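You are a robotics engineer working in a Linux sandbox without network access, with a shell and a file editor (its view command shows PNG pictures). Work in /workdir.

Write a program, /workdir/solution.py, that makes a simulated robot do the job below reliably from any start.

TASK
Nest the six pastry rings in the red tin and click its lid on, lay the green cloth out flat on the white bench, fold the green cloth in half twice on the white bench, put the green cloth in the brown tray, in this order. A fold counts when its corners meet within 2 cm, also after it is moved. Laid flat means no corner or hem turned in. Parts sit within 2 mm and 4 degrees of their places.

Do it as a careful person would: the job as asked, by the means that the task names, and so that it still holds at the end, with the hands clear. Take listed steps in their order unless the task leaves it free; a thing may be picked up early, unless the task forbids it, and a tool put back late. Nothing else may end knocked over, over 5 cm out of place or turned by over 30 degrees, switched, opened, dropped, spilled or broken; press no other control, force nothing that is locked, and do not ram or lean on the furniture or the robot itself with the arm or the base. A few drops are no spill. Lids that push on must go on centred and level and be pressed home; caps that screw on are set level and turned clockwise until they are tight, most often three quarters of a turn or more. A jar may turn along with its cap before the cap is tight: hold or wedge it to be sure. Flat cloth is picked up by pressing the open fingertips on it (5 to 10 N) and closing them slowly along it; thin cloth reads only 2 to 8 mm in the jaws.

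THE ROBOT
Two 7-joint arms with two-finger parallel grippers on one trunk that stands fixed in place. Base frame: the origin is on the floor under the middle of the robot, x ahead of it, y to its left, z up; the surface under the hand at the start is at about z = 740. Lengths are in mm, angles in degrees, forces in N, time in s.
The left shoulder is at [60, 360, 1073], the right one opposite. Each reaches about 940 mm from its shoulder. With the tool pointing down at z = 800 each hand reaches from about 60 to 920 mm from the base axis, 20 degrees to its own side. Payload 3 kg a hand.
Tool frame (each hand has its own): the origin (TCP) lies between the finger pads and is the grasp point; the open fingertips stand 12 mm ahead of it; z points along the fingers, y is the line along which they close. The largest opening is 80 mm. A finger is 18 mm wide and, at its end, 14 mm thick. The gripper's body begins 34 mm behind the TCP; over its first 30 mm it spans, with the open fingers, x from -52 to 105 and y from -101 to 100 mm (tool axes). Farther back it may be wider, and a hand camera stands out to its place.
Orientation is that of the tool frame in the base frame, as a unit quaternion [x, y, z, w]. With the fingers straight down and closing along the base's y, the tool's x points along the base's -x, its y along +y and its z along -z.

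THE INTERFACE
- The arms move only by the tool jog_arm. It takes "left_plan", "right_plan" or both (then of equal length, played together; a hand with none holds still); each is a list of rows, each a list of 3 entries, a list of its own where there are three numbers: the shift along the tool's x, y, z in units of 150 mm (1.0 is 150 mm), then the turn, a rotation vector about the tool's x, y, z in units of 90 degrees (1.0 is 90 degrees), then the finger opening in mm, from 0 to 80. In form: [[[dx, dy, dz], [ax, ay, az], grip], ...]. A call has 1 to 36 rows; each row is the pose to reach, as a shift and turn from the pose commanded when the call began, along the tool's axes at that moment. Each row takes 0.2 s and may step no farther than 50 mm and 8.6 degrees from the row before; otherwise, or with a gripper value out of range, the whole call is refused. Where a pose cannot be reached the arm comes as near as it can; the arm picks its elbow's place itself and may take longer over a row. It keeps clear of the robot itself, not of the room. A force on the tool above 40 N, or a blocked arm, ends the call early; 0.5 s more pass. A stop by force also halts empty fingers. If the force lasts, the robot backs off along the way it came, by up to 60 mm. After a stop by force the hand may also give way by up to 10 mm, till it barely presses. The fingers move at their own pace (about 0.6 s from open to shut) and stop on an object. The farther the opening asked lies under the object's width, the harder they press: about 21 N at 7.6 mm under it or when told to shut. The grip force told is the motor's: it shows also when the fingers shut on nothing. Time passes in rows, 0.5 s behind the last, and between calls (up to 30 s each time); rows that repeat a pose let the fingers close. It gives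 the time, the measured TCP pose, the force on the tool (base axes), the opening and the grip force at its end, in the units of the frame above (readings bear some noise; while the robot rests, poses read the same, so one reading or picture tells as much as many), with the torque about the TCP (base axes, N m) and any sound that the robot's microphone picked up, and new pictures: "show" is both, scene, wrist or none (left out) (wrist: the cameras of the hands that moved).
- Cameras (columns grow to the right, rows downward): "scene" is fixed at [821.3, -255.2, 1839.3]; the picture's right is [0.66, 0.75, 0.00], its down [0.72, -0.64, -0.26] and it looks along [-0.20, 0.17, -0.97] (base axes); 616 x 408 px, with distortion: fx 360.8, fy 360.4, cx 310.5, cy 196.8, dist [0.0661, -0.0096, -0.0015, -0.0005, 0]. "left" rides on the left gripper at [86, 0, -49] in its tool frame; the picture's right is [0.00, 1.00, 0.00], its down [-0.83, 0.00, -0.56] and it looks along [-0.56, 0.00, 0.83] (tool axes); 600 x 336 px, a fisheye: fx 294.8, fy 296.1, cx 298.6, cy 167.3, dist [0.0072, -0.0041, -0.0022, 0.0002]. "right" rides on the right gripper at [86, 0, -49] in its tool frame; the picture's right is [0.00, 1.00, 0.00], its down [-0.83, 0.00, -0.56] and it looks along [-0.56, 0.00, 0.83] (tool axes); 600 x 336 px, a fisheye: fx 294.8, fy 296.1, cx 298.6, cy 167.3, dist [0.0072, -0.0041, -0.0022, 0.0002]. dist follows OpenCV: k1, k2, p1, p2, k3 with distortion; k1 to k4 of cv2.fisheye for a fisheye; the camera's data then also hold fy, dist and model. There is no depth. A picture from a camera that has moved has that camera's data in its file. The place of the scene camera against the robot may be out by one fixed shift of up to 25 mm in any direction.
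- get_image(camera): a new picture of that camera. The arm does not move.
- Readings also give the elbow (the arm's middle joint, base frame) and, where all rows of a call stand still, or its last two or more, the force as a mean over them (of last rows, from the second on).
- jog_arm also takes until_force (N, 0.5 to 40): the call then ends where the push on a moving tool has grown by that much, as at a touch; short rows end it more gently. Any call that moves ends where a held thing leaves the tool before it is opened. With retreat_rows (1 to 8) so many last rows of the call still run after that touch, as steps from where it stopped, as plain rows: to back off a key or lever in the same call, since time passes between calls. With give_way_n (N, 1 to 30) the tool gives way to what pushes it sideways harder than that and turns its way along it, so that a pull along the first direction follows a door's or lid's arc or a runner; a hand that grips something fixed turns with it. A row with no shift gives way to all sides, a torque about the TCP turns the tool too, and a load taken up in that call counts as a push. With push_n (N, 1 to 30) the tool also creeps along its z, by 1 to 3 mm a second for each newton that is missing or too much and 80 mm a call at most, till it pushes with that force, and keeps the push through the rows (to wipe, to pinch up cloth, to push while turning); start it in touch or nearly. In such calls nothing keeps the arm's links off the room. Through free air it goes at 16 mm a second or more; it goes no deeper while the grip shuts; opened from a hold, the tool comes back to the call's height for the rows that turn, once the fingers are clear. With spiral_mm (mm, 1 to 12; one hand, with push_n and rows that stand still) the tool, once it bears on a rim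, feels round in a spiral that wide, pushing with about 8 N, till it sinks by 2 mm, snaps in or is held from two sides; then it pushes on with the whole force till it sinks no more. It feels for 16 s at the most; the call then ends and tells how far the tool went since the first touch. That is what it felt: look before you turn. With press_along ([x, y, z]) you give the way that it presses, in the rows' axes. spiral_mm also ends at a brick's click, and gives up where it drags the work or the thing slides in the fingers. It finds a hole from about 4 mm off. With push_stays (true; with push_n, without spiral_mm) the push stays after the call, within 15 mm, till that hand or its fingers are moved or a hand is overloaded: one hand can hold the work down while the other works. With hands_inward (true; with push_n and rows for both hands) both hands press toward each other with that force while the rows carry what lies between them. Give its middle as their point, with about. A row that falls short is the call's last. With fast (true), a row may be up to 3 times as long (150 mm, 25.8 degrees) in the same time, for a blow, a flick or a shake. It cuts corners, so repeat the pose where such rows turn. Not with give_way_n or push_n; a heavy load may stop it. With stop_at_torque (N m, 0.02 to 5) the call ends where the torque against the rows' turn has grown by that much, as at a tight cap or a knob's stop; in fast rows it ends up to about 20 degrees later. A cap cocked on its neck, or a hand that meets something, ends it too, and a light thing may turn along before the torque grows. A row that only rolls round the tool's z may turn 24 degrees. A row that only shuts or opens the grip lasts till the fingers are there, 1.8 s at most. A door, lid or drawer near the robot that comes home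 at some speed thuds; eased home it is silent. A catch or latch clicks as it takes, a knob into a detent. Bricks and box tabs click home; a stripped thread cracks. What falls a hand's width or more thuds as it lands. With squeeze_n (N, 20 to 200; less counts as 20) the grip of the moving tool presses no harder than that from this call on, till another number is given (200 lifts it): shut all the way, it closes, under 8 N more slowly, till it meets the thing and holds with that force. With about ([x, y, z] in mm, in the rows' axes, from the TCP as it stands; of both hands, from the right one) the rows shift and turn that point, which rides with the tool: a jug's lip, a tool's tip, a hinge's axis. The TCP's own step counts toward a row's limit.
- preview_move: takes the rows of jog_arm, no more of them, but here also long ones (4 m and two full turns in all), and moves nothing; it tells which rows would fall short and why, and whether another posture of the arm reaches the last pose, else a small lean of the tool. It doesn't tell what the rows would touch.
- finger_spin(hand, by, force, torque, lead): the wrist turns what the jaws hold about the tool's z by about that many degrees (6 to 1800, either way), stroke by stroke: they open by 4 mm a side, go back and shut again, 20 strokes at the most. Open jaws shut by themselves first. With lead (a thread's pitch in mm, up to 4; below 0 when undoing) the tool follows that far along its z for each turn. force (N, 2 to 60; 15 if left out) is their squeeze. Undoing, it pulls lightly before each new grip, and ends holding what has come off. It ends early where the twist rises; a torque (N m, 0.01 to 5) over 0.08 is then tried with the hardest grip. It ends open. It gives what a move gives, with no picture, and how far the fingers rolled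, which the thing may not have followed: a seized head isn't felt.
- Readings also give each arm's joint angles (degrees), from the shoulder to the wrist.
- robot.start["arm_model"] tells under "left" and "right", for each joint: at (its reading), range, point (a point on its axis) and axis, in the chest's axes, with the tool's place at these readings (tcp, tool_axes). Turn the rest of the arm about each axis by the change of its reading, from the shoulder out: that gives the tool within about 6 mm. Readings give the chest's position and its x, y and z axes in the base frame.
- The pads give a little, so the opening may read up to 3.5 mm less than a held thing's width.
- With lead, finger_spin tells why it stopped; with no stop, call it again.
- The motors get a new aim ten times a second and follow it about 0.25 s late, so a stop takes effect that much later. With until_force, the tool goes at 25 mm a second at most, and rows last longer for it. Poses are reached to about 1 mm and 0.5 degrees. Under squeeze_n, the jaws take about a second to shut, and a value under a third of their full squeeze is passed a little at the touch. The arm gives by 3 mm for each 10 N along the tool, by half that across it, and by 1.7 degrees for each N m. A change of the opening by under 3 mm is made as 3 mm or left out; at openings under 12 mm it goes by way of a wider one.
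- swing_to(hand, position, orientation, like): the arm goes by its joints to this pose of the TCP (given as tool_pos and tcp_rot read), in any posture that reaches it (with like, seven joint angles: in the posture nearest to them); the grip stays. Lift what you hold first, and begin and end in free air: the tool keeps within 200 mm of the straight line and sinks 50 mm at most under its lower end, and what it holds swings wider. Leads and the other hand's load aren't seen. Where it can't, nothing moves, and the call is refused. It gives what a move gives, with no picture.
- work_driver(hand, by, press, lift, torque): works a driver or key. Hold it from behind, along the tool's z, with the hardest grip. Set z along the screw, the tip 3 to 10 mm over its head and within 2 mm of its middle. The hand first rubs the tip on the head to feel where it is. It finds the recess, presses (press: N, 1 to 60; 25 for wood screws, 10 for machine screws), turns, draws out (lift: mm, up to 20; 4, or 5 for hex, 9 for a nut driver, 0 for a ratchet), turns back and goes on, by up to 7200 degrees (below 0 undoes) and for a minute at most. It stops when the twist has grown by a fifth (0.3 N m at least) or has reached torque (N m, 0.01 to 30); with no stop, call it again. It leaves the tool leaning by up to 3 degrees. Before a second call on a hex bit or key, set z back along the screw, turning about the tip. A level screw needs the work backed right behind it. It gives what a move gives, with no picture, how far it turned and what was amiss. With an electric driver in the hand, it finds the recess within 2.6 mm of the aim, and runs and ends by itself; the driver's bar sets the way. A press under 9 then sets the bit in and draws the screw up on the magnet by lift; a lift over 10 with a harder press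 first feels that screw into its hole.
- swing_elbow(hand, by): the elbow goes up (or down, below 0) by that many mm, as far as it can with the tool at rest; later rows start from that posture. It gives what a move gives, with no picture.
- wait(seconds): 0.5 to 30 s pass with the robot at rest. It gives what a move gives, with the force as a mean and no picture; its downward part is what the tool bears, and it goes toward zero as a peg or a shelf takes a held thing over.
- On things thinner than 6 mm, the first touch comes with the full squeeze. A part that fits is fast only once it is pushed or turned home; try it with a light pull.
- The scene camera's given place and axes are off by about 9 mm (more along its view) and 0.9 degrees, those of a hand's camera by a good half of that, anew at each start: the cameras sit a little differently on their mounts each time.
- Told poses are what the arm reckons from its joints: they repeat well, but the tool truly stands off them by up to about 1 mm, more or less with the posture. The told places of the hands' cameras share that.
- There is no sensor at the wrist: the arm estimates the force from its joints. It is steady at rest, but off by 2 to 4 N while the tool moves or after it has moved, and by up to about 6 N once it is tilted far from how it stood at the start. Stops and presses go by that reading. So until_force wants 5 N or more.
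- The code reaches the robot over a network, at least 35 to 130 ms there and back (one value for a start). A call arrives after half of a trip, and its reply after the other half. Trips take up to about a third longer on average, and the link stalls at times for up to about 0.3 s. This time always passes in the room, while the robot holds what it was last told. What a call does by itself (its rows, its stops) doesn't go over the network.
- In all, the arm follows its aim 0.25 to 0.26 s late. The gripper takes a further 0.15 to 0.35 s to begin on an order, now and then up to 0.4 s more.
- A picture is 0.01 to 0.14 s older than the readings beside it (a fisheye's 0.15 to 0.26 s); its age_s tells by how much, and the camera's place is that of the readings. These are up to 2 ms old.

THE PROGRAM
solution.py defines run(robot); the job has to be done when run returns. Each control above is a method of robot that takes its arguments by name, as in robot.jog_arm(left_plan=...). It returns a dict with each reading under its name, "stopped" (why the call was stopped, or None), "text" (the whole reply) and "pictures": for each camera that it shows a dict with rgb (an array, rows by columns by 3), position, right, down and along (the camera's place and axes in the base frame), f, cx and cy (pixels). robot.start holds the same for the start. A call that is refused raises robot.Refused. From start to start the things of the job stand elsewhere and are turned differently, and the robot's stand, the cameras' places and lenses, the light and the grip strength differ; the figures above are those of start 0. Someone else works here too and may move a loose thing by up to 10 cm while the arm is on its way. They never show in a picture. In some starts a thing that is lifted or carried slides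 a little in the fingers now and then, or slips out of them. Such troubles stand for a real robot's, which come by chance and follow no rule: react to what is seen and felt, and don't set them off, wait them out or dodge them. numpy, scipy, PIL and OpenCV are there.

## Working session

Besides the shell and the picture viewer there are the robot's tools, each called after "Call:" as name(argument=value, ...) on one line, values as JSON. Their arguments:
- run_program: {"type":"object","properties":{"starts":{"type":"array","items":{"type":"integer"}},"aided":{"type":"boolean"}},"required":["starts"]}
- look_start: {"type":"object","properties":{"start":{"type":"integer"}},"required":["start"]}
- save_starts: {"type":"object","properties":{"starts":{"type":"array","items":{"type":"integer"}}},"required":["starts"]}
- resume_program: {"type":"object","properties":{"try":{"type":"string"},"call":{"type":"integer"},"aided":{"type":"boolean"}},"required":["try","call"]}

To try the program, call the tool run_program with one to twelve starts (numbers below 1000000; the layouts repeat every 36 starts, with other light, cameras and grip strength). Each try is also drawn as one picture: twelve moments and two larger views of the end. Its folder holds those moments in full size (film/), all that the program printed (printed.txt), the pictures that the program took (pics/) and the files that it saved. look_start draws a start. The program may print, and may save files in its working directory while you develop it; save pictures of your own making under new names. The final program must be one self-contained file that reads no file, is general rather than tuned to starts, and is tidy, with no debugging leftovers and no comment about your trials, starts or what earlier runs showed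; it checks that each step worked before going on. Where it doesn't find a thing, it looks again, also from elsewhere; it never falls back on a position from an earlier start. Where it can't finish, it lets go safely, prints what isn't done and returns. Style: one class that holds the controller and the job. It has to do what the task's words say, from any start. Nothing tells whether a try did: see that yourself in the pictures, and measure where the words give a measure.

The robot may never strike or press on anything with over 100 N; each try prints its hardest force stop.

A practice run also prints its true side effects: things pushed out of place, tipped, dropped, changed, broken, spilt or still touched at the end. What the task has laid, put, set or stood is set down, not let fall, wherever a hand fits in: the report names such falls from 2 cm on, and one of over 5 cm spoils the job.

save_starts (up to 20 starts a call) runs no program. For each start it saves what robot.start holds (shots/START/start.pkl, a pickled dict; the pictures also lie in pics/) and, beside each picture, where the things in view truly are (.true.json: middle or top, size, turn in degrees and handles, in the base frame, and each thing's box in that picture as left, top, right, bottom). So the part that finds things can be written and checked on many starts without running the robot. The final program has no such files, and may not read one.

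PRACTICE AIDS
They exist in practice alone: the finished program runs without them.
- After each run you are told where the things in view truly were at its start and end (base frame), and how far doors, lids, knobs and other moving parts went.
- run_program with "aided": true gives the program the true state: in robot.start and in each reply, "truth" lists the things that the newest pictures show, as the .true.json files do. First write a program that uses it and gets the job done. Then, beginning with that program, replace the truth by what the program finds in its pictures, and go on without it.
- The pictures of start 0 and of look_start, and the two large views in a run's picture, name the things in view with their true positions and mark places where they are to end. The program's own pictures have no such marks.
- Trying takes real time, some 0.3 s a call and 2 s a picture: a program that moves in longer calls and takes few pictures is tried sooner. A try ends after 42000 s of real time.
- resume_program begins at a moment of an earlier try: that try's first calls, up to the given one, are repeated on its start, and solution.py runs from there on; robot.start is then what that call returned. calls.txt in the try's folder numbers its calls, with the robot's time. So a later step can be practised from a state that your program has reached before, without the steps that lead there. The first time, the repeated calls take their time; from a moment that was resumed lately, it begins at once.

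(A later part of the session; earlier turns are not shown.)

```bash
cd /workdir && cat src/70_fold.py src/80_job.py src/90_run.py
```

```text
    # ------------------------------------------------------------ folding and stowing the cloth

    def hem_poses(self, fold, tips, forward, inside=22.0, height=0.0):
        """Poses that close square to a hem, so far on from its corners and so far inside them.

        They lean as the reach calls for, and high above the bench they keep the wrists apart.
        """
        def best(hand):
            xy = tips[hand] + forward * fold.onward + inside * inward(fold.line, hand, 90)
            poses = [turned(pose_at(xy, PRESS_Z + height, fold.line - 90 - SIDE[hand] * 90, tilt), direction(180),
                            SIDE[hand] * np.clip(height / 5 - 16, 0, 15)) for tilt in (-8, 0, 8, 16, -16, 24, 30)]
            return max(poses, key=lambda pose: min(6, self.slack(hand, pose), self.slack(hand, shifted(pose, 30 * fold.onward))))

        return {hand: best(hand) for hand in HANDS}

    def plan_fold(self, points, number):
        """The corners that are taken for a fold, and those onto which they go; None if out of reach.

        The first fold goes to the left, and its hem is drawn nearer as the cloth is lifted.
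        The second fold goes toward the robot.
        """
        line, way = (90.0, -1) if number else (180.0, 1)
        taken, base = (side_corners(points, line, side) for side in (way, -way))
        onward = unit(sum(base[hand] - taken[hand] for hand in HANDS))
        hem_y = HEM_Y - 0.5 * max(0, (taken[RIGHT][0] + base[RIGHT][0]) / 2 - 785)
        fold = SimpleNamespace(
            number=number, line=line + wrap(heading(way * onward) + 90 - line), way=way, onward=onward,
            points=points, taken=taken, base=base, drawn=0 if number else max(0, base[RIGHT][1] - hem_y))
        stations = self.hem_poses(fold, taken, RIDGE), self.hem_poses(fold, base, -fold.drawn - 95)
        return fold if all(self.is_free(pose[:2]) and self.slack(hand, pose) > 3
                           for poses in stations for hand, pose in poses.items()) else None

    def inspect(self, points, side, expected=None):
        """Looks closely at the cloth's near (1) or far (-1) left corner; gives stacks of tips that it may well have."""
        tip = side_corners(points, 90.0, side)[LEFT]
        yaw, corners = wrap(fit_rectangle(points).axis, 90) - 90 + 45 * side, []
        expected = np.array([[*tip, BENCH_Z]]) if expected is None else expected
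        self.park(RIGHT)
        self.grip[LEFT] = 80.0
        for turn, slope in ((80, 0.55), (180, 0.35), (-80, 0.55)):
            pose = pose_at(tip + slope * CLOSE * direction(yaw + turn), BENCH_Z + CLOSE, yaw, 27)
            pose = self.lean(LEFT, shifted(pose, -tool_axes(pose) @ CAMERA))
            with suppress(Failed):
                corners.append(corner_near(self.look_from(LEFT, pose, pose[2]), tip, direction(yaw), 35))
        if len(corners) < 2:
            raise Failed("a corner of the cloth is not where it should be")
        moved = drift(corners[0], expected)
        return likely_stacks(corners, expected + moved * (np.linalg.norm(moved) > 25))

    def follow(self, fold, shots, stacks, side, reach):
        """Stacks of tips at the rear (1) or front (-1) corners, shifted to where pictures show them."""
        shifts = {}
        for hand, shot in shots.items():
            with suppress(Failed):
                way = inward(fold.line, hand, 90 - 45 * side)
                shifts[hand] = drift(corner_near(shot, apex(stacks[hand][:, :2], way), way, reach), stacks[hand])
        if not shifts:
            raise Failed("the corners of the cloth are not where they should be")
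        return {hand: stacks[hand] + shifts.get(hand, sum(shifts.values())) for hand in HANDS}

    def fold_over(self, fold, taken, base):
        """Pinches up a ridge along one hem, turns that half over like a page, and irons the hem open.

        It is given the stacks of tips for each hand, and gives those that should result.  The first fold's
        upper layer is set a little toward the robot, as it will take the shorter way round the second fold.
        """
        def poses(short, height, inside=-1):
            """The hands' poses, as far apart as they are, when the hem would come so far short of its goal."""
            goals = {hand: base[hand].mean(axis=0)[:2] for hand in HANDS}
            shift = np.mean([goals[hand] - starts[hand] for hand in watching], axis=0) + aside
            places = {hand: held[hand] + shift for hand in HANDS}
            places = {hand: xy + ((goals[hand] - xy) @ fold.onward - flaps[hand]) * fold.onward for hand, xy in places.items()}
            return self.hem_poses(fold, places, -short, inside, height)

        watching, aside = HANDS[:2 - fold.number], (0 if fold.number else 6.5) * direction(fold.line)
        shots = self.hover(self.hem_poses(fold, fold.taken, RIDGE), fold.points, RIDGE_OPENING)
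        taken = self.follow(fold, shots, taken, fold.way, 25)
        tips = {hand: apex(taken[hand][:, :2], inward(fold.line, hand, 90 - 45 * fold.way)) for hand in HANDS}
        self.pinch(self.hem_poses(fold, tips, RIDGE), dict.fromkeys(HANDS, fold.onward))
        held = {hand: self.pose(hand)[:2] for hand in HANDS}
        starts = {hand: taken[hand].mean(axis=0)[:2] for hand in HANDS}
        flaps = {hand: (held[hand] - starts[hand]) @ fold.onward + CURLS[fold.number] for hand in HANDS}
        base = {hand: base[hand] - np.r_[fold.drawn * fold.onward, 0] for hand in HANDS}
        for steps, reach in PAGE_TURNS[fold.number]:
            stations = [poses(*step) for step in steps]
            self.check_hold(HANDS, self.move({hand: [station[hand] for station in stations] for hand in HANDS}, speed=80, dwell=3))
            if reach:
                base = self.follow(fold, {hand: self.shoot(hand) for hand in watching}, base, -fold.way, reach)
        self.fingers(HANDS, 15, 30, 40, 40)
        self.lift_hands(HANDS, 50)
        for behind, pitches in ((50, RISING), (5, LEVEL)):
            self.iron(poses(behind, 0, 4), fold.onward, pitches)
        self.cloth = sum(base.values()).mean(axis=0)[:2] / 2 - (BREADTH if fold.number else LENGTH) / 4 * fold.onward
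        return {hand: stacked(base[hand], taken[hand], fold.onward, aside, CREEPS[fold.number]) for hand in watching}

    def halve(self, points, number, near, far):
        """Makes the first or the second fold, given the stacks of tips on the cloth's left; gives those to expect."""
        fold = self.plan_fold(points, number)
        if fold is None:
            raise Failed("the cloth is out of reach")
        taken, base = ({hand: np.array([[*tips[hand], BENCH_Z + 4 + 4 * number]]) for hand in HANDS}
                       for tips in (fold.taken, fold.base))
        if number:
            return self.fold_over(fold, {**taken, LEFT: far}, {**base, LEFT: near})
        return self.fold_over(fold, taken, {LEFT: near, RIGHT: far})

    def fold_twice(self, points):
        """Folds the flat cloth twice; gives its outline, unless the corners do not seem to meet.

        The less time is left for another attempt, the less sure of that it has to be.
        """
        stacks = [self.inspect(points, side) for side in (1, -1)]
        for number in (0, 1):
            expected = self.halve(points, number, *(stack.mean(axis=0) for stack in stacks))
            points = self.see_cloth()
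            stacks = [self.inspect(points, SIDE[hand], tips) for hand, tips in expected.items()]
            chance = lies_folded(points, number + 1) * min(np.mean(breadth_of(stack) < MEETING) for stack in stacks)
            if chance < np.interp(PATIENCE - self.state["clock"], (200, 600, 2000), (0, 0.4, 0.7)):
                raise Failed("the corners of the cloth do not meet")
        if chance < 0.4:
            print("Not done well: the corners of the folded cloth seem to lie over 2 cm apart.")
        return points

    def fold_cloth(self):
        """Spreads the cloth and folds it twice, anew if a fold turns out badly; gives its outline."""
        for afresh in cycle((False, False, True)):
            points = self.spread(afresh)
            with suppress(Failed):
                return self.fold_twice(points)
            self.put_down()

    def scoop(self, tip, line):
        """With the right hand, pins the folded cloth near its closed corner and pushes the far crease up against the pin."""
        back, opening = direction(line + 90), 46.0

        def over(tip):
            return pose_at(tip + (SCOOP_PIN[0] - opening / 2) * back + SCOOP_PIN[1] * direction(line), PRESS_Z, line)

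        self.grip[RIGHT] = opening
        shot = self.look_from(RIGHT, self.lean(RIGHT, raised(over(tip), 840)))
        tip = corner_near(shot, tip, inward(line, RIGHT, 135), 30, BENCH_Z + 8).tip
        self.touch_down({RIGHT: turned(over(tip), across(back), -4)})
        self.rub({RIGHT: 0.0}, {RIGHT: back}, -12)
        self.check_hold([RIGHT], not self.state["stopped"])

    def draw_in(self, points):
        """Takes the folded cloth at its closed corner, where all layers hang together, and draws it over the tray's rim."""
        self.scoop(*far_right_corner(points))
        start = self.pose(RIGHT)[:2]
        end = self.tray.middle + closed_corner(self.tray.axis)
        for steps in (((0.03, 70), (0.4, 70)), ((0.7, 66), (0.9, 40), (1.0, 15))):
            path = [self.lean(RIGHT, pose_at(start + share * (end - start), PRESS_Z + height, self.tray.axis))
                    for share, height in steps]
            self.check_hold([RIGHT], self.go(RIGHT, *path, speed=70))
        self.cloth = self.tray.middle

    def free_right_hand(self):
        self.fingers([RIGHT], 14, 26, 26)
        self.go(RIGHT, shifted(self.pose(RIGHT), np.r_[10 * direction(self.tray.axis - 90), 8]), speed=40)
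        self.lift_hands([RIGHT])

    def stow(self, points):
        """Sets the tray corner to corner with the folded cloth and draws that into it."""
        for _ in range(5):
            middle, line = fit_rectangle(points).middle, far_right_corner(points)[1]
            if max(depth_in(self.tray.corners, xy) for xy in points) < 0:
                self.slide_tray(middle + 3.4 * closed_corner(line), line)
                points = self.see_cloth()
            with suppress(Failed):
                self.draw_in(points)
            self.free_right_hand()
            points = self.see_cloth(330, TRAY_FLOOR_Z + 5)
            if not measures(fit_rectangle(points, snap=0), LENGTH / 2 - 9, BREADTH / 2, 30):
                break
            if min(depth_in(self.tray.corners, xy) for xy in points) > 3:
                return
        raise Failed("the cloth does not come to lie neatly in the tray")

    def cloth_to_tray(self):
        """Folds the cloth and puts it in the tray; begins again if it comes undone on the way."""
        for _ in range(2):
            with suppress(Failed):
                return self.stow(self.fold_cloth())
            self.slide_tray(*self.tray_home)
        return self.stow(self.fold_cloth())

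    # ------------------------------------------------------------ the job

    def let_go(self):
        """Sets down whatever the hands hold."""
        for hand in HANDS:
            self.put_aside(hand)
        if self.work is not None:
            self.put_down()

    def do(self):
        """Does the job, puts the tray and the tin back, and prints what is not done."""
        steps = (("nesting the rings and closing the tin", self.fill_tin),
                 ("making room for the cloth", self.make_room),
                 ("folding the cloth and putting it in the tray", self.cloth_to_tray),
                 ("putting the tray back", lambda: self.slide_tray(*self.tray_home)),
                 ("putting the tin back", lambda: self.slide_tin(self.tin_home)))
        for name, step in steps:
            try:
                step()
            except Failed as failure:
                print(f"Not done: {name}, because {failure}.")
                with suppress(Failed):
                    self.let_go()
                if self.tray_home is None:
                    print("Not done: folding the cloth and putting it in the tray.")
                    break
        for hand in HANDS:
            with suppress(Failed):
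                self.park(hand)


def run(robot):
    Job(robot).do()
```

```bash
cd /workdir && cat src/50_room.py; echo ------; cat dev/dev.py dev/cd.py dev/h0.py dev/n0.py dev/n1.py dev/g5.py; cat dev/ed.py
```

```text
    # ------------------------------------------------------------ making room

    def slide_tin(self, xy):
        """Takes the closed tin by its knob and shifts it, barely off the bench, without turning it."""
        for _ in range(6):
            hand, foot = self.tin_hand(), self.seat("lid")
            if np.linalg.norm(foot[:2] - xy) < 12:
                return
            self.park(OTHER[hand])
            grasps = [pose_at(foot, foot[2] + hold_height("lid"), self.bearing(hand, foot) + SIDE[hand] * twist, tilt)
                      for tilt in TILTS for twist in sorted(range(-180, 91, 15), key=abs)]
            grasp = max(grasps, key=lambda pose: min(8, self.slack(hand, self.close_view(hand, pose)), self.path_slack(
                hand, [shifted(pose, 50 * UP), pose, np.r_[xy, pose[2:]], np.r_[xy, pose[2] + 50, pose[3:]]])))
            self.grip[hand] = KNOB + 16
            fits = detect_round(self.look_from(hand, self.close_view(hand, grasp)), "lid", foot[2])
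            if not fits:
                self.places["lid"] = self.places["tin"]
                self.find_again("lid")
            self.places["tin"] = np.r_[(fits[0].foot if fits else self.places["lid"])[:2], BENCH_Z]
            if fits and np.linalg.norm(fits[0].foot - foot) < 12:
                grasp[:2] = fits[0].foot[:2]
                with suppress(Failed):
                    self.shift_tin(hand, grasp, xy)
        raise Failed("the tin could not be shifted")

    def shift_tin(self, hand, grasp, xy):
        self.go(hand, shifted(grasp, 45 * UP), shifted(grasp, 20 * UP), speed=150)
        self.grasp(hand, "lid", grasp, self.seat("lid"))
        start = shifted(self.pose(hand), 2 * UP)
        goal = np.r_[xy, start[2:]]
        ease = np.r_[unit(goal - start)[:2], 0.0] * min(6, np.linalg.norm(goal - start) / 8)
        if self.go(hand, start, shifted(start, ease), shifted(start, 3 * ease), shifted(goal, -3 * ease),
                   shifted(goal, -ease), goal, speed=100):
            self.go(hand, shifted(goal, -5 * UP), until_force=6)
        self.places["tin"] = np.r_[self.pose(hand)[:2], BENCH_Z]
        self.release(hand)

    def find_tray(self):
        """Looks for the tray, first where it was last seen."""
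        spots = [(x, y) for y in (-420, -200) for x in (560, 420, 700)]
        self.grip[RIGHT] = 80.0
        for xy in ([] if self.tray is None else [self.tray.middle]) + spots:
            for _ in range(2):
                tray = detect_tray(self.look_from(RIGHT, self.view_pose(RIGHT, np.array(xy, float), 440)))
                if tray is None:
                    break
                if np.linalg.norm(tray.middle - xy) < 70:
                    self.tray = tray
                    return
                xy = tray.middle
        raise Failed("the tray is not found")

    def slide_tray(self, xy, axis):
        """Takes the tray by a long rim and slides it to a place, with its long sides at this heading.

        It turns at the right end of the bench, clear of the cloth.
        """
        self.park(LEFT)
        for _ in range(5):
            self.find_tray()
            start, goal = np.r_[self.tray.middle, self.tray.axis], np.r_[xy, axis]
            if np.linalg.norm(goal[:2] - start[:2]) < 10 and abs(goal[2] - start[2]) < 4:
                return
            right, left = sorted((start, goal), key=lambda place: place[1])
            bend = np.r_[left[0], right[1], left[2]] if left[1] - right[1] > 40 else (start + goal) / 2
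            places = [start + share * (bend - start) for share in (0, 0.04, 0.15, 0.36, 0.57, 0.78, 0.95)]
            places += [bend + share * (goal - bend) for share in (0.05, 0.22, 0.43, 0.64, 0.85, 0.96, 1)]
            path = [pose_at(place[:2] + (TRAY[1] / 2 - 1) * across(direction(place[2])), TRAY_RIM_Z + 2, place[2])
                    for place in places]
            self.grip[RIGHT] = 24.0
            self.travel(RIGHT, shifted(path[0], 24 * UP), z=830, dwell=2)
            if self.go(RIGHT, path[0], until_force=6):
                self.fingers([RIGHT], 0, 0)
                if self.gap(RIGHT) > LEAST_GAP and self.go(RIGHT, *path[1:], speed=100):
                    self.tray.middle = xy
                self.fingers([RIGHT], 16, 16)
            self.go(RIGHT, shifted(self.pose(RIGHT), 50 * UP), speed=150)
        raise Failed("the tray could not be slid")

    def make_room(self):
        """Chooses where on the bench to work on the cloth, and takes the tin out of the way."""
        self.park(LEFT)
        self.find_tray()
        self.tray_home, self.tin_home = (self.tray.middle, self.tray.axis), self.places["tin"][:2]
        self.near_edge = min(self.near_edge, self.tray.corners[:, 0].min() - 35)     # the tray stands on the bench
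        self.work = np.array([np.clip(self.near_edge + 220, 600, 660), max(self.tray.corners[:, 1].max() + 305, 0)])
        self.cloth = self.work
        aside = np.array([730, self.left_edge - 55])
        if self.places["tin"][1] < aside[1] - 30 or self.places["tin"][0] < aside[0] - 100:
            self.slide_tin(aside)
------


import pickle, time, traceback
np.set_printoptions(precision=1, suppress=True, linewidth=220)
def log(*a):
    with open('log.txt','a') as f: print(*a,file=f)
def tname(n): return n.replace(' pastry ring','').replace('red tin lid','lid').replace('red tin','tin').replace('green cloth','cloth')
class Dev(Job):
    n=0
    def __init__(s,robot):
        super().__init__(robot); s.T={}; s.see(robot.start); s.t0=time.time()
    def see(s,r):
        for t in r.get('truth') or []: s.T[tname(t['name'])]=t
    def log(s,*a): log(f"[{s.state['clock']:.0f}s p{s.n}]",*a)
    def jog(s,plans,**o):
        super().jog(plans,**o)
        for l in s.state['text'].split('\n'):
            if not l.startswith(('left_','right_','chest','clock','left joints allow','right joints allow','stops so far')) and 'as much as was asked' not in l: s.log('  !',l[:200])
    def shoot(s,hand):
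        real=s.robot.get_image; box={}
        class P:
            def get_image(_,camera):
                box['r']=real(camera=camera); return box['r']
        rob=s.robot; s.robot=P()
        try: shot=super().shoot(hand)
        finally: s.robot=rob
        s.n+=1; s.see(box['r']); shot.n=s.n
        pickle.dump((box['r']['pictures'][hand],box['r'].get('truth'),dict(hand=hand,pose=shot.pose,gap=s.gap(hand),tint=s.tint[hand],mount=s.mount[hand])),open(f'p{s.n:03d}_{hand}.pkl','wb'))
        return shot
    def scene(s):
        r=s.robot.get_image(camera='scene'); s.n+=1; s.see(r)
        pickle.dump((r['pictures']['scene'],r.get('truth'),{}),open(f'p{s.n:03d}_scene.pkl','wb'))
def traced(name,show=lambda s,a,r:''):
    f=getattr(Job,name)
    def g(s,*a,**k):
        try: r=f(s,*a,**k)
        except Failed as e:
            s.log(name,'FAILED',e); raise
        s.log(name,*[x for x in a if isinstance(x,str)],show(s,a,r)); return r
    setattr(Dev,name,g)
def guarded(s,f):
    try: f()
    except Failed as e: s.log('FAILED',e); print('FAILED',e)
    except Exception: s.log(traceback.format_exc()); print(traceback.format_exc().strip().split("\n")[-1][:150])
    s.log('END real',int(time.time()-s.t0))
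def own(s):
    c=s.T.get('cloth')
    if not c: return ''
    o=np.array(c['own_corners']); d=np.linalg.norm(o[:,None]-o,axis=2); n=np.sort(d,axis=1)
    return f"own {[[int(round(v)) for v in p] for p in o]} nn {n[:,1].max():.0f} all {d.max():.0f} open {c['lies_open']} top {c['top_z']:.0f}".replace(', ',',')
def mapimg(s,shot,points=None):
    rgb=pickle.load(open(f'p{shot.n:03d}_{shot.hand}.pkl','rb'))[0]['rgb']
    im=map_of(shot,np.ascontiguousarray(rgb[...,::-1]))
    if points is not None:
        for c in find_corners(points): cv2.circle(im,tuple(int(v) for v in to_cells(c.tip)),4,(0,255,255),1)
    for p in (s.T.get('cloth') or {}).get('own_corners',[]): cv2.drawMarker(im,tuple(int(v) for v in to_cells(p)),(0,0,255),cv2.MARKER_CROSS,5,1)
    cv2.imwrite(f'm{shot.n:03d}.jpg',im[:400,130:650][::-1,::-1])
_shoot=Dev.shoot
def shoot(s,hand):
    s.last=_shoot(s,hand); return s.last
Dev.shoot=shoot
def rs(r): return f"mid {r.middle} ax {r.axis:.0f} L {r.lengths} B {r.breadths} rough {r.rough:.0f} blunt {r.blunt:.0f}"
def see_show(s,a,r):
    r=r[0]
    mapimg(s,s.last,r)
    if r is None: return 'none'
    return f"area {area(r)/1e3:.0f} "+' '.join(f"({c.tip[0]:.0f},{c.tip[1]:.0f} a{c.angle:.0f} b{c.blunt:.0f})" for c in find_corners(r))+'\n      '+rs(fit_rectangle(r))+'\n      '+own(s)
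traced('cloth_outline',see_show)
def G(s): return f"gaps {s.gap(LEFT)} {s.gap(RIGHT)}"
def F(s,h): return np.array(s.state[h+'_contact_force'])
_jog=Dev.jog
def jog(s,plans,**o):
    _jog(s,plans,**o)
    if 'push_n' in o and 'press_along' not in o and list(plans.values())[0][-1][2]==0: s.log('pinch',*[f"{x} {s.pose(x)} Fz {F(s,x)[2]:.0f} gap {s.gap(x)}" for x in plans])
Dev.jog=jog
traced('stretch',lambda s,a,r:f"{r:.0f} {G(s)} F {F(s,LEFT)} {F(s,RIGHT)}")
traced('trail',lambda s,a,r:f"{a[1]:.0f} gap {s.gap(a[0])}")
traced('lay',lambda s,a,r:f"{G(s)} {s.pose(LEFT)} {s.pose(RIGHT)}")
traced('slide_tin',lambda s,a,r:f"{s.places['tin']}")
traced('find_tray',lambda s,a,r:rs(s.tray)+f" true {s.T.get('brown tray',{}).get('centre')}")
traced('make_room',lambda s,a,r:f"work {s.work} near {s.near_edge:.0f} left {s.left_edge:.0f}")
traced('choose_edge',lambda s,a,r:'none' if r[0] is None else f"{r[0].corners[LEFT].tip} {r[0].corners[RIGHT].tip} way {r[0].way} flaw {r[0].flaw:.0f} {'OVER' if r[1] else ''}")
traced('open_corner',lambda s,a,r:f'{a[0].tip} {a[0].size:.0f}')
for _n in ('put_down','lay_by_diagonal','lay_by_edge','take_anywhere','fold_over','stow','slide_tray','spread'): traced(_n)
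_seam=seam_contrast
def seam_contrast(shot,start,along):
    r=_seam(shot,start,along); log(f'   seam p{shot.n} {start} {heading(along):.0f} {r:.3f}'); return r
MOUNTS={27:([4.58,-3.06,6.69,.52,-.66,.04,.32],[-2.85,-2.75,8.06,-.21,.23,-.01,.33]),11:([.93,1.96,-12.39,-.07,.4,-.62,.09],[4.05,3.38,.16,-.43,.86,.04,.12])}
def resumed(robot,st=None,mount=None):
    s=Dev(robot); s.scene()
    s.mount={h:np.array(m,float) for h,m in zip(HANDS,mount or MOUNTS[st])}
    for h in HANDS: s.grip[h]=80. if s.gap(h)>12 else 0.
    b=s.T['white bench']['top']; s.near_edge=b[0]-340; s.left_edge=b[1]+610
    t=s.T.get('tin') or s.T['lid']; s.places={'tin':np.r_[t['centre'][:2],BENCH_Z]}; s.places['lid']=s.places['tin']; s.nested=[*RINGS,'lid']
    c=np.array(s.T['brown tray']['centre'][:2] if 'brown tray' in s.T else s.T['shift tray']['top'][:2]); s.tray_home=(np.array([b[0]-140,b[1]-400.]),0.)
    s.tray=SimpleNamespace(middle=c,axis=0.,corners=c+np.array([[-160,-125],[160,-125],[160,125],[-160,125.]]))
    s.work=np.array([max(s.near_edge+190,600),max(b[1]+30,0)],float); s.tin_home=np.array([s.near_edge+200,b[1]+250.]); s.cloth=np.array(s.T['cloth']['centre'][:2])
    return s
_carry=Job.move_pair
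def move_pair(s,*a,**k):
    r=_carry(s,*a,**k)
    if getattr(s,'verbose',0): s.scene(); s.log('  carry',np.array(a[-1][:5]),G(s),own(s))
    return r
Job.move_pair=move_pair
def J(s): return ' '.join(str([int(q) for q in s.state[h+'_joint angles']]).replace(' ','') for h in HANDS)
_init=Dev.__init__
def init(s,robot): _init(s,robot); Dev.me=s; s.stroke=8.; s.peel=12.; s.k1=(29.,54.); s.scoop_pitch=11.
Dev.__init__=init
def rel(s,line):
    o=oc(s); f=direction(line-90); l=direction(line); d=np.linalg.norm(o[:,None]-o,axis=2)
    return f"(v,u,z) {[[round((q-o[0])[:2]@f),round((q-o[0])[:2]@l),round(q[2])] for q in o]} nn {np.sort(d,axis=1)[:,1].max():.0f} all {d.max():.0f}".replace(', ',',')
def side_views(s,xy,yaws,hand=LEFT):
    s.grip[hand]=80.
    for yaw in yaws:
        p=pose_at(np.array(xy)-25*direction(yaw),795,yaw); s.look_from(hand,p,z=800)
def oc(s): s.scene(); return np.array(s.T['cloth']['own_corners'])
def dbg(s):
    if getattr(s,'verbose',0): s.scene(); s.log('  at',s.pose(LEFT),s.pose(RIGHT),G(s),own(s))
    if getattr(s,'verbose',0)>1 and s.pose(LEFT)[2]<800: s.shoot(LEFT); s.shoot(RIGHT)
Job.dbg=dbg
_pinch=Job.pinch
def pinch(s,poses,ways=None):
    _pinch(s,poses,ways); s.dbg()
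Job.pinch=pinch
def spread_rows(s,hand,openings,pitches,now_pitch,fw,pin):
    here=s.pose(hand); g0=max(s.gap(hand),4); out=[]
    for g,p in zip(openings,pitches):
        q=shifted(turned(here,across(fw),p-now_pitch),pin*fw*(max(g,4)-g0)/2)
        r=s.rows(hand,[q])[0]; r[2]=float(g); out.append(r)
    return out

_see=Job.see_cloth
def see_cloth(s,*a,**k):
    if s.state['clock']>getattr(s,'limit',1500): raise RuntimeError('dev time limit')
    return _see(s,*a,**k)
Job.see_cloth=see_cloth
MOUNTS[10]=[[-2.2, -0.43, -7.26, 0.24, -0.1, -0.14, 0.26], [3.31, -0.51, 7.36, 0.13, 0.21, -0.07, 0.35]]
def shake(s,hands,offsets):
    s.jog({h:s.rows(h,[shifted(s.pose(h),np.array(o,float)) for o in offsets]) for h in hands},fast=True)

_td=Job.touch_down
def touch_down(s,poses):
    _td(s,poses); s.log('touch',*[f"{h} z {s.pose(h)[2]:.1f} Fz {F(s,h)[2]:.0f}" for h in poses])
Job.touch_down=touch_down
def corner_views(s,tag,hand,tip,yaw0,views):
    s.park(OTHER[hand]); s.grip[hand]=80.; ns=[]
    for dy,tilt,z,d in views:
        yaw=yaw0+dy; m=s.bearing(hand,tip)-SIDE[hand]*45; yaw=m+wrap(yaw-m)
        p=pose_at(tip,z,yaw,tilt); p[:2]-=(tool_axes(p)@CAMERA)[:2]+d*direction(yaw)
        if s.slack(hand,p)<5: ns.append(0); continue
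        ns.append(s.look_from(hand,p,z=808).n)
    s.go(hand,s.lean(hand,raised(s.pose(hand),860)))
    s.log('VIEWS',tag,hand,ns,tip,round(yaw0))
def stack(s):
    o=oc(s); d=np.linalg.norm(o[:,None]-o,axis=2); r=o[np.argsort(o[:,2])]
    k=[[round(q[0]-r[0,0]),round(q[1]-r[0,1]),round(q[2]-BENCH_Z)] for q in o]
    return f"{k} at {r[0,:2].round()} nn {np.sort(d,axis=1)[:,1].max():.0f} all {d.max():.0f} top {s.T['cloth']['top_z']-BENCH_Z:.0f}".replace(', ',',')
def I(v): return str(np.round(v).astype(int).tolist()).replace(' ','')
def named(s):
    """L,T near (base, top of fold 1); l,t far"""
    o=oc(s); k=s.names; top=s.T['cloth']['top_z']-BENCH_Z
    L,T,l,t=(o[k[n]] for n in 'LTlt'); Z=np.array([0,0,BENCH_Z])
    d=np.linalg.norm(o[:,None]-o,axis=2)
    if np.linalg.norm(L-l)>200: return f"L{I(L-Z)} T-L{I(T-L)} l{I(l-Z)} t-l{I(t-l)} nn {max(np.linalg.norm(T-L),np.linalg.norm(t-l)):.0f} top {top:.0f}"
    return f"L{I(L-Z)} T{I(T-L)} t{I(t-L)} l{I(l-L)} all {d.max():.0f} top {top:.0f}"
def name_corners(s):
    o=oc(s); k=lambda d:int(np.argmax(o[:,:2]@np.array(d)))
    s.names=dict(L=k([-1,1]),T=k([-1,-1]),l=k([1,1]),t=k([1,-1]))
def mark(s,*a):
    s.log('MARK',*a)
    if getattr(s,'loud',0): print(f"[{s.state['clock']:.0f}]",*a)
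def after(name,f):
    g=getattr(Dev,name)
    def h(s,*a,**k):
        r=g(s,*a,**k)
        if s.T: f(s,a,r)
        return r
    setattr(Dev,name,h)
after('spread',lambda s,a,r:(s.scene(),mark(s,'flat',own(s))))
after('iron',lambda s,a,r:len(a[0])==2 and s.log('  ironed',named(s)))
after('stow',lambda s,a,r:mark(s,'stowed',named(s)))
after('make_room',lambda s,a,r:s.log('MOUNT',[np.round(s.mount[h],2).tolist() for h in HANDS]))
_lf=lies_folded
def lies_folded(p,n):
    r=_lf(p,n); log('   lies_folded',n,r,rs(fit_rectangle(p,snap=0))); return r
def whole(s):
    s.do(); s.scene()
    if s.T: mark(s,'end',stack(s)); print('end',stack(s))
def rec(s,kind,**k):
    """machine-readable record for tuning"""
    o=(s.T.get('cloth') or {}).get('own_corners')
    true={n:np.array(o[i],float) for n,i in s.names.items()} if o else None
    with open('rec.pkl','ab') as f: pickle.dump(dict(kind=kind,t=s.state['clock'],n=s.n,cycle=s.cycle,true=true,poses={h:s.pose(h) for h in HANDS},gaps=[s.gap(h) for h in HANDS],**k),f)
Dev.cycle=0; Dev.number=-1; Dev.names={}
_ft=Dev.fold_twice
def fold_twice(s,points):
    s.cycle+=1
    if s.T: name_corners(s)
    try: return _ft(s,points)
    except Failed as e: mark(s,'REDO',e); raise
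    finally: s.number=-1
Dev.fold_twice=fold_twice
_fo=Dev.fold_over
def fold_over(s,fold,taken,base):
    s.number=fold.number; s.log('plan',fold.number,round(fold.line),round(fold.drawn))
    r=_fo(s,fold,taken,base)
    if s.T: mark(s,f'fold{fold.number+1}',named(s))
    rec(s,'folded',number=fold.number,expected=r,onward=fold.onward); return r
Dev.fold_over=fold_over
_in=Dev.inspect
def inspect(s,points,side,expected=None):
    r=_in(s,points,side,expected); b=breadth_of(r); m=r.mean(axis=0)
    rec(s,'inspect',side=side,expected=expected,mean=m,breadths=b,points=points)
    err=''
    if s.T:
        o=np.array(s.T['cloth']['own_corners']); t=o[[s.names[n] for n in ('LTtl' if side>0 else 'lt')[:len(m)]]]
        err=f"true {breadth_of(t):.0f} xy {breadth_of(t[:,:2]):.0f} err {I(m-t)}"
    mark(s,'inspect',side,len(m),f"est {np.median(b):.0f} P {np.mean(b<20):.2f}",err); return r
Dev.inspect=inspect
after('follow',lambda s,a,r:rec(s,'follow',number=a[0].number,side=a[3]*a[0].way,stacks=r))
after('pinch',lambda s,a,r:s.number>=0 and (s.log('  pinched',named(s)),rec(s,'pinched',number=s.number)))
after('iron',lambda s,a,r:s.number>=0 and rec(s,'ironed',number=s.number))
after('lift_hands',lambda s,a,r:s.number>=0 and a[-1]==50 and (s.log('  released',named(s)),rec(s,'released',number=s.number)))
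def rings_state(s):
    t=s.T.get('tin')
    return ' '.join(f"{n[:2]}{np.linalg.norm(np.array(s.T[n]['centre'][:2])-t['centre'][:2]):.1f}" for n in s.nested if n in s.T) if t else ''
after('fill_tin',lambda s,a,r:(s.scene(),mark(s,'tin',rings_state(s))))
for _n in ('nest_ring','close_tin','find_again','scoop','draw_in'): traced(_n)
def _ft(s,points):
    stacks=[s.inspect(points,side) for side in (1,-1)]
    for number in (0,1):
        expected=s.halve(points,number,*(k.mean(axis=0) for k in stacks))
        points=s.see_cloth(); lies_folded(points,number+1)
        stacks=[s.inspect(points,SIDE[h],t) for h,t in expected.items()]
        if max(np.median(breadth_of(k)) for k in stacks)>(34 if number else 28): raise Failed('apart')
        if number==0: s.limit=max(s.limit,s.state['clock']+120)
    if s.state['clock']<s.until: raise Failed('more data')
    s.limit=s.state['clock']+250; return points
def run(robot):
    s=Dev(robot); s.until=1350; s.limit=1850; guarded(s,lambda:whole(s))
def run(robot):
    s=Dev(robot); s.limit=1300; guarded(s,lambda:whole(s))
import re
def sub(f,a,b,n=1):
    p='/workdir/src/'+f; s=open(p).read(); assert s.count(a)>=1,(f,a); assert n==0 or s.count(a)==n,(f,a,s.count(a)); open(p,'w').write(s.replace(a,b))
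def method(f,name,new):
    p='/workdir/src/'+f; s=open(p).read()
    m=re.search(r'^( *)def '+name+r'\(.*?(?=^\1(?:def |# ---)|^# ---|^class |\Z)',s,re.S|re.M); assert m,(f,name)
    tail=re.search(r'\n*\Z',m[0])[0]
    open(p,'w').write(s[:m.start()]+(new.strip('\n')+tail if new.strip() else '')+s[m.end():])
```

```bash
cd /workdir && diff dev/src_107/60_cloth.py src/60_cloth.py | head -150; echo; sed -n '/def fold_over/,/def halve/p' dev/src_107/70_fold.py; grep -n "CURL\|PAGE_TURNS\|CREEP" -A1 dev/src_107/10_head.py; cat fr.py; cat rc.py
```

```text
73c73
<     def rub(self, openings, ways=None, force=7.5):
---
>     def rub(self, openings, pins=None, rock=0.0):
76,77c76,77
<         Given a level direction for each, the hands follow it by half of what their fingers close,
<         so that the rest of the cloth stays where it is.
---
>         Given a level direction for each hand, the finger on that side stays where it is and pins
>         the cloth, and the hand rocks on it by an angle, which raises the other finger.
80,85c80,81
<             now = min(self.gap(hand), 80)
<             gaps = [self.grip[hand]] * 3 + [*np.linspace(now, openings[hand], count)] + [openings[hand]] * 2
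<             way = np.r_[ways[hand] if ways else (0, 0), 0] @ tool_axes(self.pose(hand)) / 300
<             least = 0 if openings[hand] else 4
<             return [[(way * (max(now, least) - max(before, least))).tolist(), [0, 0, 0], float(gap)]
<                     for before, gap in zip([now] * 4 + gaps[3:], gaps)]
---
>             here, now, way = self.pose(hand), min(self.gap(hand), 80), pins[hand] if pins else np.zeros(2)
>             side = np.sign(way @ tool_axes(here)[:2, 1])
87,88c83,94
<         count = 2 + int(max(abs(self.gap(hand) - openings[hand]) for hand in openings) / (4 if ways else 9))
<         for push in ({"push_n": force}, {}, {}):        # fingers that jam on the bench go on without the push
---
>             def pin(pose, gap):
>                 return pose[:3] + tool_axes(pose) @ [0, side * (max(gap, 4) + FINGER) / 2, TIP]
> 
>             shares = np.r_[0, 0, 0, np.linspace(0, 1, count), 1, 1]
>             gaps = now + shares * (openings[hand] - now)
>             poses = [turned(here, across(way), rock * share) for share in shares]
>             poses = [shifted(pose, pin(here, now) - pin(pose, gap)) for pose, gap in zip(poses, np.r_[now, gaps])]
>             gaps[:4] = self.grip[hand]
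>             return [row[:2] + [float(gap)] for row, gap in zip(self.rows(hand, poses), gaps)]
> 
>         count = 2 + int(max(abs(self.gap(hand) - openings[hand]) for hand in openings) / (4 if pins else 9))
>         for push in ({"push_n": 10.0 if pins else 7.5}, {}, {}):    # fingers that jam go on without the push
92a99
>             rock = 0.0
105c112
<     def pinch(self, poses, ways=None):
---
>     def pinch(self, poses, pins=None):
112c119
<             self.rub({hand: 0.0 for hand in poses}, ways, 10.0 if ways else 7.5)
---
>             self.rub(dict.fromkeys(poses, 0.0), pins)
133d139
<         apart = 50 * unit((poses[LEFT] - poses[RIGHT])[:2])
136c142
<             self.travel(hand, self.lean(hand, raised(shifted(poses[hand], SIDE[hand] * apart), 880)))
---
>             self.travel(hand, self.lean(hand, raised(shifted(poses[hand], [0, SIDE[hand] * 50]), 880)))
184,186c190,192
<     def iron(self, poses, way):
<         """Unrolls a flap: at each pose one finger pins the cloth while the other, a little raised, strokes this way."""
<         poses = {hand: turned(pose, across(way), -1.5) for hand, pose in poses.items()}
---
>     def iron(self, poses, way, pitches=RISING):
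>         """At each pose one finger pins the cloth, while the other, raised by these pitches, strokes this way."""
>         poses = {hand: turned(pose, across(way), -pitches[0]) for hand, pose in poses.items()}
190c196
<         self.rub(dict.fromkeys(poses, 80.0), dict.fromkeys(poses, -way), 10.0)
---
>         self.rub(dict.fromkeys(poses, 80.0), dict.fromkeys(poses, -way), pitches[1] - pitches[0])
295c301,302
<         return Pair(x, self.work[1], 0.0, 90.0, LENGTH - 58, toe, toe), way, hang
---
>         y = max(self.work[1], min(75, self.places["tin"][1] - LENGTH / 2 - 145))
>         return Pair(x, y, 0.0, 88.0, LENGTH - 58, toe, toe), way, hang
368,369c375,376
<     def spread(self):
<         """Works on the cloth until it lies flat, its long sides along the bench; gives its outline."""
---
>     def spread(self, afresh):
>         """Works on the cloth, if afresh in any case, until it lies flat along the bench; gives its outline."""
381c388
<                     if lies_flat(points) and self.plan_fold(points, 0):
---
>                     if (lays or not afresh) and lies_flat(points) and self.plan_fold(points, 0):

    def fold_over(self, points, number):
        """Pinches up a ridge along one hem, turns that half over like a page, and irons the hem open."""
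        fold = self.plan_fold(points, number)
        if fold is None:
            raise Failed("the cloth is out of reach")
        shots = self.hover(self.hem_poses(fold, fold.taken, RIDGE), points, RIDGE_OPENING)
        taken, base = self.seen_corners(fold, shots, fold.taken, fold.way, 25), fold.base
        self.pinch(self.hem_poses(fold, taken, RIDGE), dict.fromkeys(HANDS, fold.onward))
        held = {hand: self.pose(hand)[:2] for hand in HANDS}
        flap = np.mean([(held[hand] - taken[hand]) @ fold.onward for hand in HANDS]) + CURLS[number]

        def ends(short):
            """The hands' poses, as far apart as they are, when the hem would come so far short of its goal."""
            shift = sum(base[hand] - taken[hand] for hand in HANDS) / 2 + fold.aside
            places = {hand: held[hand] + shift for hand in HANDS}
            return {hand: self.hem_poses(fold, places, (base[hand] - places[hand]) @ fold.onward - flap - short, -1)[hand]
                    for hand in HANDS}

        for steps, reach in PAGE_TURNS[number]:
            self.check_hold(HANDS, self.move({hand: [shifted(ends(short)[hand], height * UP) for short, height in steps]
                                              for hand in HANDS}, speed=80, dwell=3))
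            if reach:
                shots = {hand: self.shoot(hand) for hand in HANDS[:2 - number]}
                base = self.seen_corners(fold, shots, base, -fold.way, reach)
        self.fingers(HANDS, 15, 30, 40, 40)
        self.lift_hands(HANDS, 50)
        for behind in (50, 5):
            self.iron(self.hem_poses(fold, base, -flap - behind, 26), fold.onward)
        self.cloth = sum(base.values()) / 2 - (BREADTH if number else LENGTH) / 4 * fold.onward

    def fold_cloth(self):
        """Spreads the cloth and folds it twice, anew if a fold turns out badly; gives its outline."""
        folds = 0
        while self.state["clock"] < PATIENCE + 200:
            try:
                points = self.see_cloth() if folds else self.spread()
                if folds and not lies_folded(points, folds):
                    folds = 0
                elif folds == 2:
                    return points
                else:
                    self.fold_over(points, folds)
                    folds += 1
            except Failed:
                if self.state["clock"] > PATIENCE:
                    raise
                self.put_down()
        raise Failed("the folds do not come out even")

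    def scoop(self, tip, line):
        """With the right hand, pins the folded cloth near its closed corner and pushes the far crease up against the pin."""
        back, opening, pitches = direction(line + 90), 46.0, (4.0, 15.0)

        def pin(pose, gap):
            return pose[:3] + tool_axes(pose) @ [0, max(gap, 4) / 2, TIP]

        def over(tip):
            return pose_at(tip + (SCOOP_PIN[0] - opening / 2) * back + SCOOP_PIN[1] * direction(line), PRESS_Z, line)

        self.grip[RIGHT] = opening
        shot = self.look_from(RIGHT, self.lean(RIGHT, raised(over(tip), 840)))
        tip = corner_near(shot, tip, inward(line, RIGHT, 135), 30, BENCH_Z + 8).tip
        self.touch_down({RIGHT: turned(over(tip), direction(line), pitches[0])})
        here, plan = self.pose(RIGHT), []
        gaps = [opening] * 3 + [*np.linspace(opening, 0, 13), 0.0, 0.0]
        for gap, before in zip(gaps, [opening] + gaps):
            pose = turned(here, direction(line), np.interp(gap, [6, opening], pitches[::-1]) - pitches[0])
            plan.append(self.rows(RIGHT, [shifted(pose, pin(here, opening) - pin(pose, before))])[0][:2] + [float(gap)])
        self.jog({RIGHT: plan}, push_n=10)
        self.grip[RIGHT] = 0.0
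        self.check_hold([RIGHT], not self.state["stopped"])

    def draw_in(self, points):
        """Takes the folded cloth at its closed corner, where all layers hang together, and draws it over the tray's rim."""
        self.scoop(*far_right_corner(points))
        start = self.pose(RIGHT)[:2]
        end = self.tray.middle + closed_corner(self.tray.axis)
        for steps in (((0.03, 70), (0.4, 70)), ((0.7, 66), (0.9, 40), (1.0, 15))):
            path = [self.lean(RIGHT, pose_at(start + share * (end - start), PRESS_Z + height, self.tray.axis))
                    for share, height in steps]
            self.check_hold([RIGHT], self.go(RIGHT, *path, speed=70))
        self.cloth = self.tray.middle

    def free_right_hand(self):
        self.fingers([RIGHT], 14, 26, 26)
        self.go(RIGHT, shifted(self.pose(RIGHT), np.r_[10 * direction(self.tray.axis - 90), 8]), speed=40)
        self.lift_hands([RIGHT])

    def stow(self, points):
        """Sets the tray corner to corner with the folded cloth and draws that into it."""
        for _ in range(5):
            middle, line = fit_rectangle(points).middle, far_right_corner(points)[1]
            if max(depth_in(self.tray.corners, xy) for xy in points) < 0:
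                self.slide_tray(middle + 3.4 * closed_corner(line), line)
                points = self.see_cloth()
            with suppress(Failed):
                self.draw_in(points)
            self.free_right_hand()
            points = self.see_cloth(330, TRAY_FLOOR_Z + 5)
            if not measures(fit_rectangle(points, snap=0), LENGTH / 2 - 9, BREADTH / 2, 30):
                break
            if min(depth_in(self.tray.corners, xy) for xy in points) > 3:
                return
        raise Failed("the cloth does not come to lie neatly in the tray")

    def cloth_to_tray(self):
        """Folds the cloth and puts it in the tray; begins again if it comes undone on the way."""
        for _ in range(2):
            with suppress(Failed):
                return self.stow(self.fold_cloth())
            self.slide_tray(*self.tray_home)
        return self.stow(self.fold_cloth())
46:CURLS = (12.0, 3.0)         # for each fold, what the cloth's curl below the fingers adds when it is ironed open
47-HEM_Y = 90.0                # where the open end of the halved cloth is to lie
--
49:PAGE_TURNS = (((((175, 246), (165, 150)), 80), (((108, 118), (48, 58)), 45), (((14, 24),), 45), (((0, 14),), 0)),
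50-              ((((163, 34), (96, 72), (38, 44)), 45), (((6, 24),), 45), (((0, 20),), 0)))
import sys,re,glob,numpy as np
np.set_printoptions(precision=0,suppress=True,sign='+',formatter={'float':lambda v:f'{v:+3.0f}'})
def nums(s): return np.array([float(v) for v in re.findall(r'-?\d+\.?\d*',s)])
def cs(l):
    g=lambda k:nums(re.search(r'(?<![-\w])'+k+r'\[(.*?)\]',l)[1])
    L=g('L')
    if 'T-L' in l: lo=g('l'); return dict(L=L,T=L+g('T-L'),l=lo,t=lo+g('t-l'))
    return dict(L=L,T=L+g('T'),t=L+g('t'),l=L+g('l'))
for n in '01':
 for d in sorted(sum((glob.glob(f'runs/{r}*') for r in sys.argv[1:]),[])):
  for blk in open(d+'/log.txt').read().split('] plan ')[1:]:
    if blk[0]!=n: continue
    m=re.search(r'MARK fold.*|fold_over FAILED',blk)
    if not m or 'FAIL' in m[0]: continue
    blk=blk[:m.end()]; E=[(nums(a).reshape(2,2),cs(b)) for a,b in re.findall(r'  ends (.*) gaps (.*)',blk)]; F=cs(m[0])
    P=re.findall(r'pinch left \[(.*?)\].*?gap ([\d.]+) right \[(.*?)\].*gap ([\d.]+)',blk)[-1]; held=np.array([nums(P[0])[:2],nums(P[2])[:2]])
    tk,c0=E[0]; b,c1=E[-1]
    if n=='0':
        T0=np.array([c0['T'],c0['t']]); B0=np.array([c0['L'],c0['l']]); B=np.array([c1['L'],c1['l']]); B2=np.array([F['L'],F['l']]); T2=np.array([F['T'],F['t']])
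        print(d[-3:],'seen-true taken x',(tk-T0[:,:2])[:,0],'y',(tk-T0[:,:2])[:,1],'z',T0[:,2],'flap',(held-T0[:,:2])[:,1],'base x',(b-B[:,:2])[:,0],'y',(b-B[:,:2])[:,1],'len',np.linalg.norm((B0-T0)[:,:2],axis=1)-490,'skew',np.array([T0[0,1]-T0[1,1],B[0,1]-B[1,1]]),'drag',(B2-B)[:,1],'=> x',(T2-B2)[:,0],'y',(T2-B2)[:,1])
    else:
        print(d[-3:],'seen-l',tk[0]-c0['l'][:2],'seen-t',tk[0]-c0['t'][:2],'held-l',held[0]-c0['l'][:2],'flaps',(tk-held)[:,0],'base-L',b[0]-c1['L'][:2],'drag',(F['L']-c1['L'])[:2],'=> T',F['T']-F['L'],'t',F['t']-F['L'],'l',F['l']-F['L'])
import pickle,glob,numpy as np
np.set_printoptions(precision=0,suppress=True,linewidth=200)
def recs(run):
    out={}
    for f in sorted(glob.glob(f'/workdir/runs/{run}_*/rec.pkl')):
        with open(f,'rb') as h:
            while True:
                try: r=pickle.load(h)
                except EOFError: break
                out.setdefault((f.split('/')[-2],r['cycle']),[]).append(r)
    return out
def I(v): return str(np.round(v).astype(int).tolist()).replace(' ','')
```

```bash
cd /workdir && python3 fr.py 106 107 | grep seen-l; cat /tmp/b.py; grep -h "MARK fold2\|released.*all\|ironed.*all\|pinched L.*T-L.*nn [0-9]\{1,2\} " runs/112_*/log.txt | cut -c1-150
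```

```text
t27 seen-l [ +3  -0] seen-t [+12  +2] held-l [-72 -21] flaps [+75 +75] base-L [ -3  +7] drag [ +3  -2] => T [ -5 -13  +0] t [+16  +7  -1] l [+17  +5 +12]
106 seen-l [ -0  +5] seen-t [ +8 +13] held-l [-74 -23] flaps [+74 +76] base-L [-13  +8] drag [ +1 +11] => T [ -5 -11  -2] t [-18  -7  -2] l [ -9  -5  +2]
t76 seen-l [ -1  +3] seen-t [+13 +14] held-l [-85 -24] flaps [+84 +86] base-L [ -3  +3] drag [ +1  +2] => T [ -4  -8  +2] t [ -4 -12  +2] l [ +4  +7 +12]
t78 seen-l [ +9  +9] seen-t [+15 +18] held-l [-78  -1] flaps [+87 +80] base-L [ -5  +1] drag [ +6  -2] => T [-10 -27  +0] t [-15 -20  +1] l [-11  -5  +4]
t79 seen-l [ -0  +0] seen-t [+14  +6] held-l [-86 -20] flaps [+86 +85] base-L [ -9  -2] drag [-14 -66] => T [+49 +85 -45] t [-11 +105 -50] l [-73 +35 -34]
t90 seen-l [ -3  +2] seen-t [+11  +7] held-l [-58 -23] flaps [+55 +55] base-L [-11  +1] drag [ +3  +0] => T [-17 -15  -2] t [-16  -6  +3] l [-14  +1 +16]
t90 seen-l [ +2  +5] seen-t [ +7 +13] held-l [-84 -19] flaps [+86 +85] base-L [ -0  +3] drag [ +1  -1] => T [ +1 -14  +4] t [ +2  -3  +1] l [+13  -2 +16]
t92 seen-l [+14 +17] seen-t [ +8  +8] held-l [-73  -1] flaps [+87 +82] base-L [ +7  +4] drag [-25  -5] => T [ +1 -15  +4] t [ -1  +2  +6] l [+27 -26 +54]
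t92 seen-l [+14 +14] seen-t [+11  +1] held-l [-60 -13] flaps [+74 +75] base-L [ -2  +3] drag [ +6  +3] => T [ -4  -9  +2] t [ +2  +2  +5] l [+25  -9 +19]
t95 seen-l [ -1  +4] seen-t [ +9 +12] held-l [-86 -22] flaps [+85 +86] base-L [ -5  -0] drag [ +2 +31] => T [-19 -23  +6] t [-14  -7 +11] l [+12 -30 +35]
import sys; sys.path.insert(0,'/workdir')
from rc import *
for k,rs in recs(sys.argv[1]).items():
    g=lambda kind:[r for r in rs if r['kind']==kind and r.get('number')==0]
    if not g('released') : continue
    p=g('pinched')[0]; r=g('released')[0]; f=g('follow')[-1]; irs=g('ironed')
    if len(irs)<2: continue
    H=np.array([r['poses'][h][:2] for h in ('left','right')]); P=np.array([p['poses'][h][:2] for h in ('left','right')])
    B=lambda r:np.array([r['true']['L'],r['true']['l']]); T=lambda r:np.array([r['true']['T'],r['true']['t']])
    print(k[0][-3:],k[1],'flap',I((P-T(p)[:,:2])[:,1]),'base-hand',I((B(r)[:,:2]-H)[:,1]),'tip-hand',I((T(r)[:,:2]-H)[:,1]),'z',I(T(r)[:,2]-740),'last look->rel',I((B(r)-B(f))[:,1]),'iron',I((B(irs[1])-B(r))[:,1]),'x',I((T(r)-B(r))[:,0]),'gaps',p['gaps'])
[1083s p128]   released L[455,114,0] T[-16,-138,4] t[108,-137,19] l[122,-21,5] all 181 top 33
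[1096s p129]   ironed L[463,114,1] T[-20,-140,5] t[73,-141,18] l[110,-32,5] all 169 top 26
[1109s p130]   ironed L[467,114,1] T[-24,-142,3] t[-19,-118,2] l[113,-33,5] all 175 top 67
[1109s p131] MARK fold2 L[467,114,1] T[-24,-142,3] t[-19,-118,3] l[113,-33,5] all 175 top 68
[650s p92]   released L[465,159,1] T[0,-138,5] t[157,-171,24] l[128,-19,4] all 233 top 37
[663s p93]   ironed L[473,160,1] T[-3,-138,5] t[99,-198,7] l[129,-33,3] all 221 top 39
[676s p94]   ironed L[479,160,1] T[-6,-138,6] t[41,-203,15] l[123,-41,3] all 208 top 34
[676s p95] MARK fold2 L[479,160,1] T[-6,-138,6] t[41,-203,15] l[123,-41,3] all 208 top 34
[1715s p173]   released L[405,84,9] T[-13,-109,-6] t[103,-114,20] l[115,1,2] all 169 top 40
[1728s p174]   ironed L[412,83,9] T[-13,-110,-6] t[76,-115,25] l[81,4,2] all 148 top 39
[1741s p175]   ironed L[416,83,8] T[-14,-109,-5] t[76,-115,26] l[78,7,0] all 148 top 39
[1741s p176] MARK fold2 L[416,83,8] T[-14,-109,-5] t[76,-115,26] l[78,7,0] all 148 top 39
[791s p109]   released L[430,132,4] T[-13,-107,15] t[92,-151,14] l[116,-20,6] all 177 top 43
[804s p110]   ironed L[439,134,3] T[-17,-107,17] t[74,-154,19] l[47,-54,25] all 172 top 37
[817s p111]   ironed L[443,133,3] T[-17,-106,17] t[25,-157,25] l[63,-55,43] all 161 top 46
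[817s p112] MARK fold2 L[443,133,3] T[-17,-106,17] t[25,-157,25] l[59,-56,41] all 161 top 44
[1357s p165]   released L[436,133,16] T[-11,-106,7] t[71,-135,5] l[98,-11,-8] all 153 top 25
[1370s p166]   ironed L[442,133,14] T[-13,-110,7] t[15,-130,26] l[25,-21,27] all 133 top 42
[1384s p167]   ironed L[448,134,9] T[-21,-115,-4] t[-38,-120,-8] l[-17,-6,2] all 126 top 26
[1384s p168] MARK fold2 L[448,134,9] T[-21,-115,-4] t[-38,-120,-8] l[-17,-6,2] all 126 top 26
[1031s p113]   released L[492,84,5] T[7,-110,0] t[101,-94,25] l[107,6,13] all 154 top 36
[1044s p114]   ironed L[498,84,5] T[6,-110,0] t[82,-102,28] l[111,-1,11] all 152 top 37
[1057s p115]   ironed L[502,85,4] T[7,-111,2] t[43,-96,36] l[113,-5,8] all 150 top 40
[1057s p116] MARK fold2 L[502,85,4] T[7,-111,2] t[43,-96,36] l[113,-5,8] all 150 top 40
```

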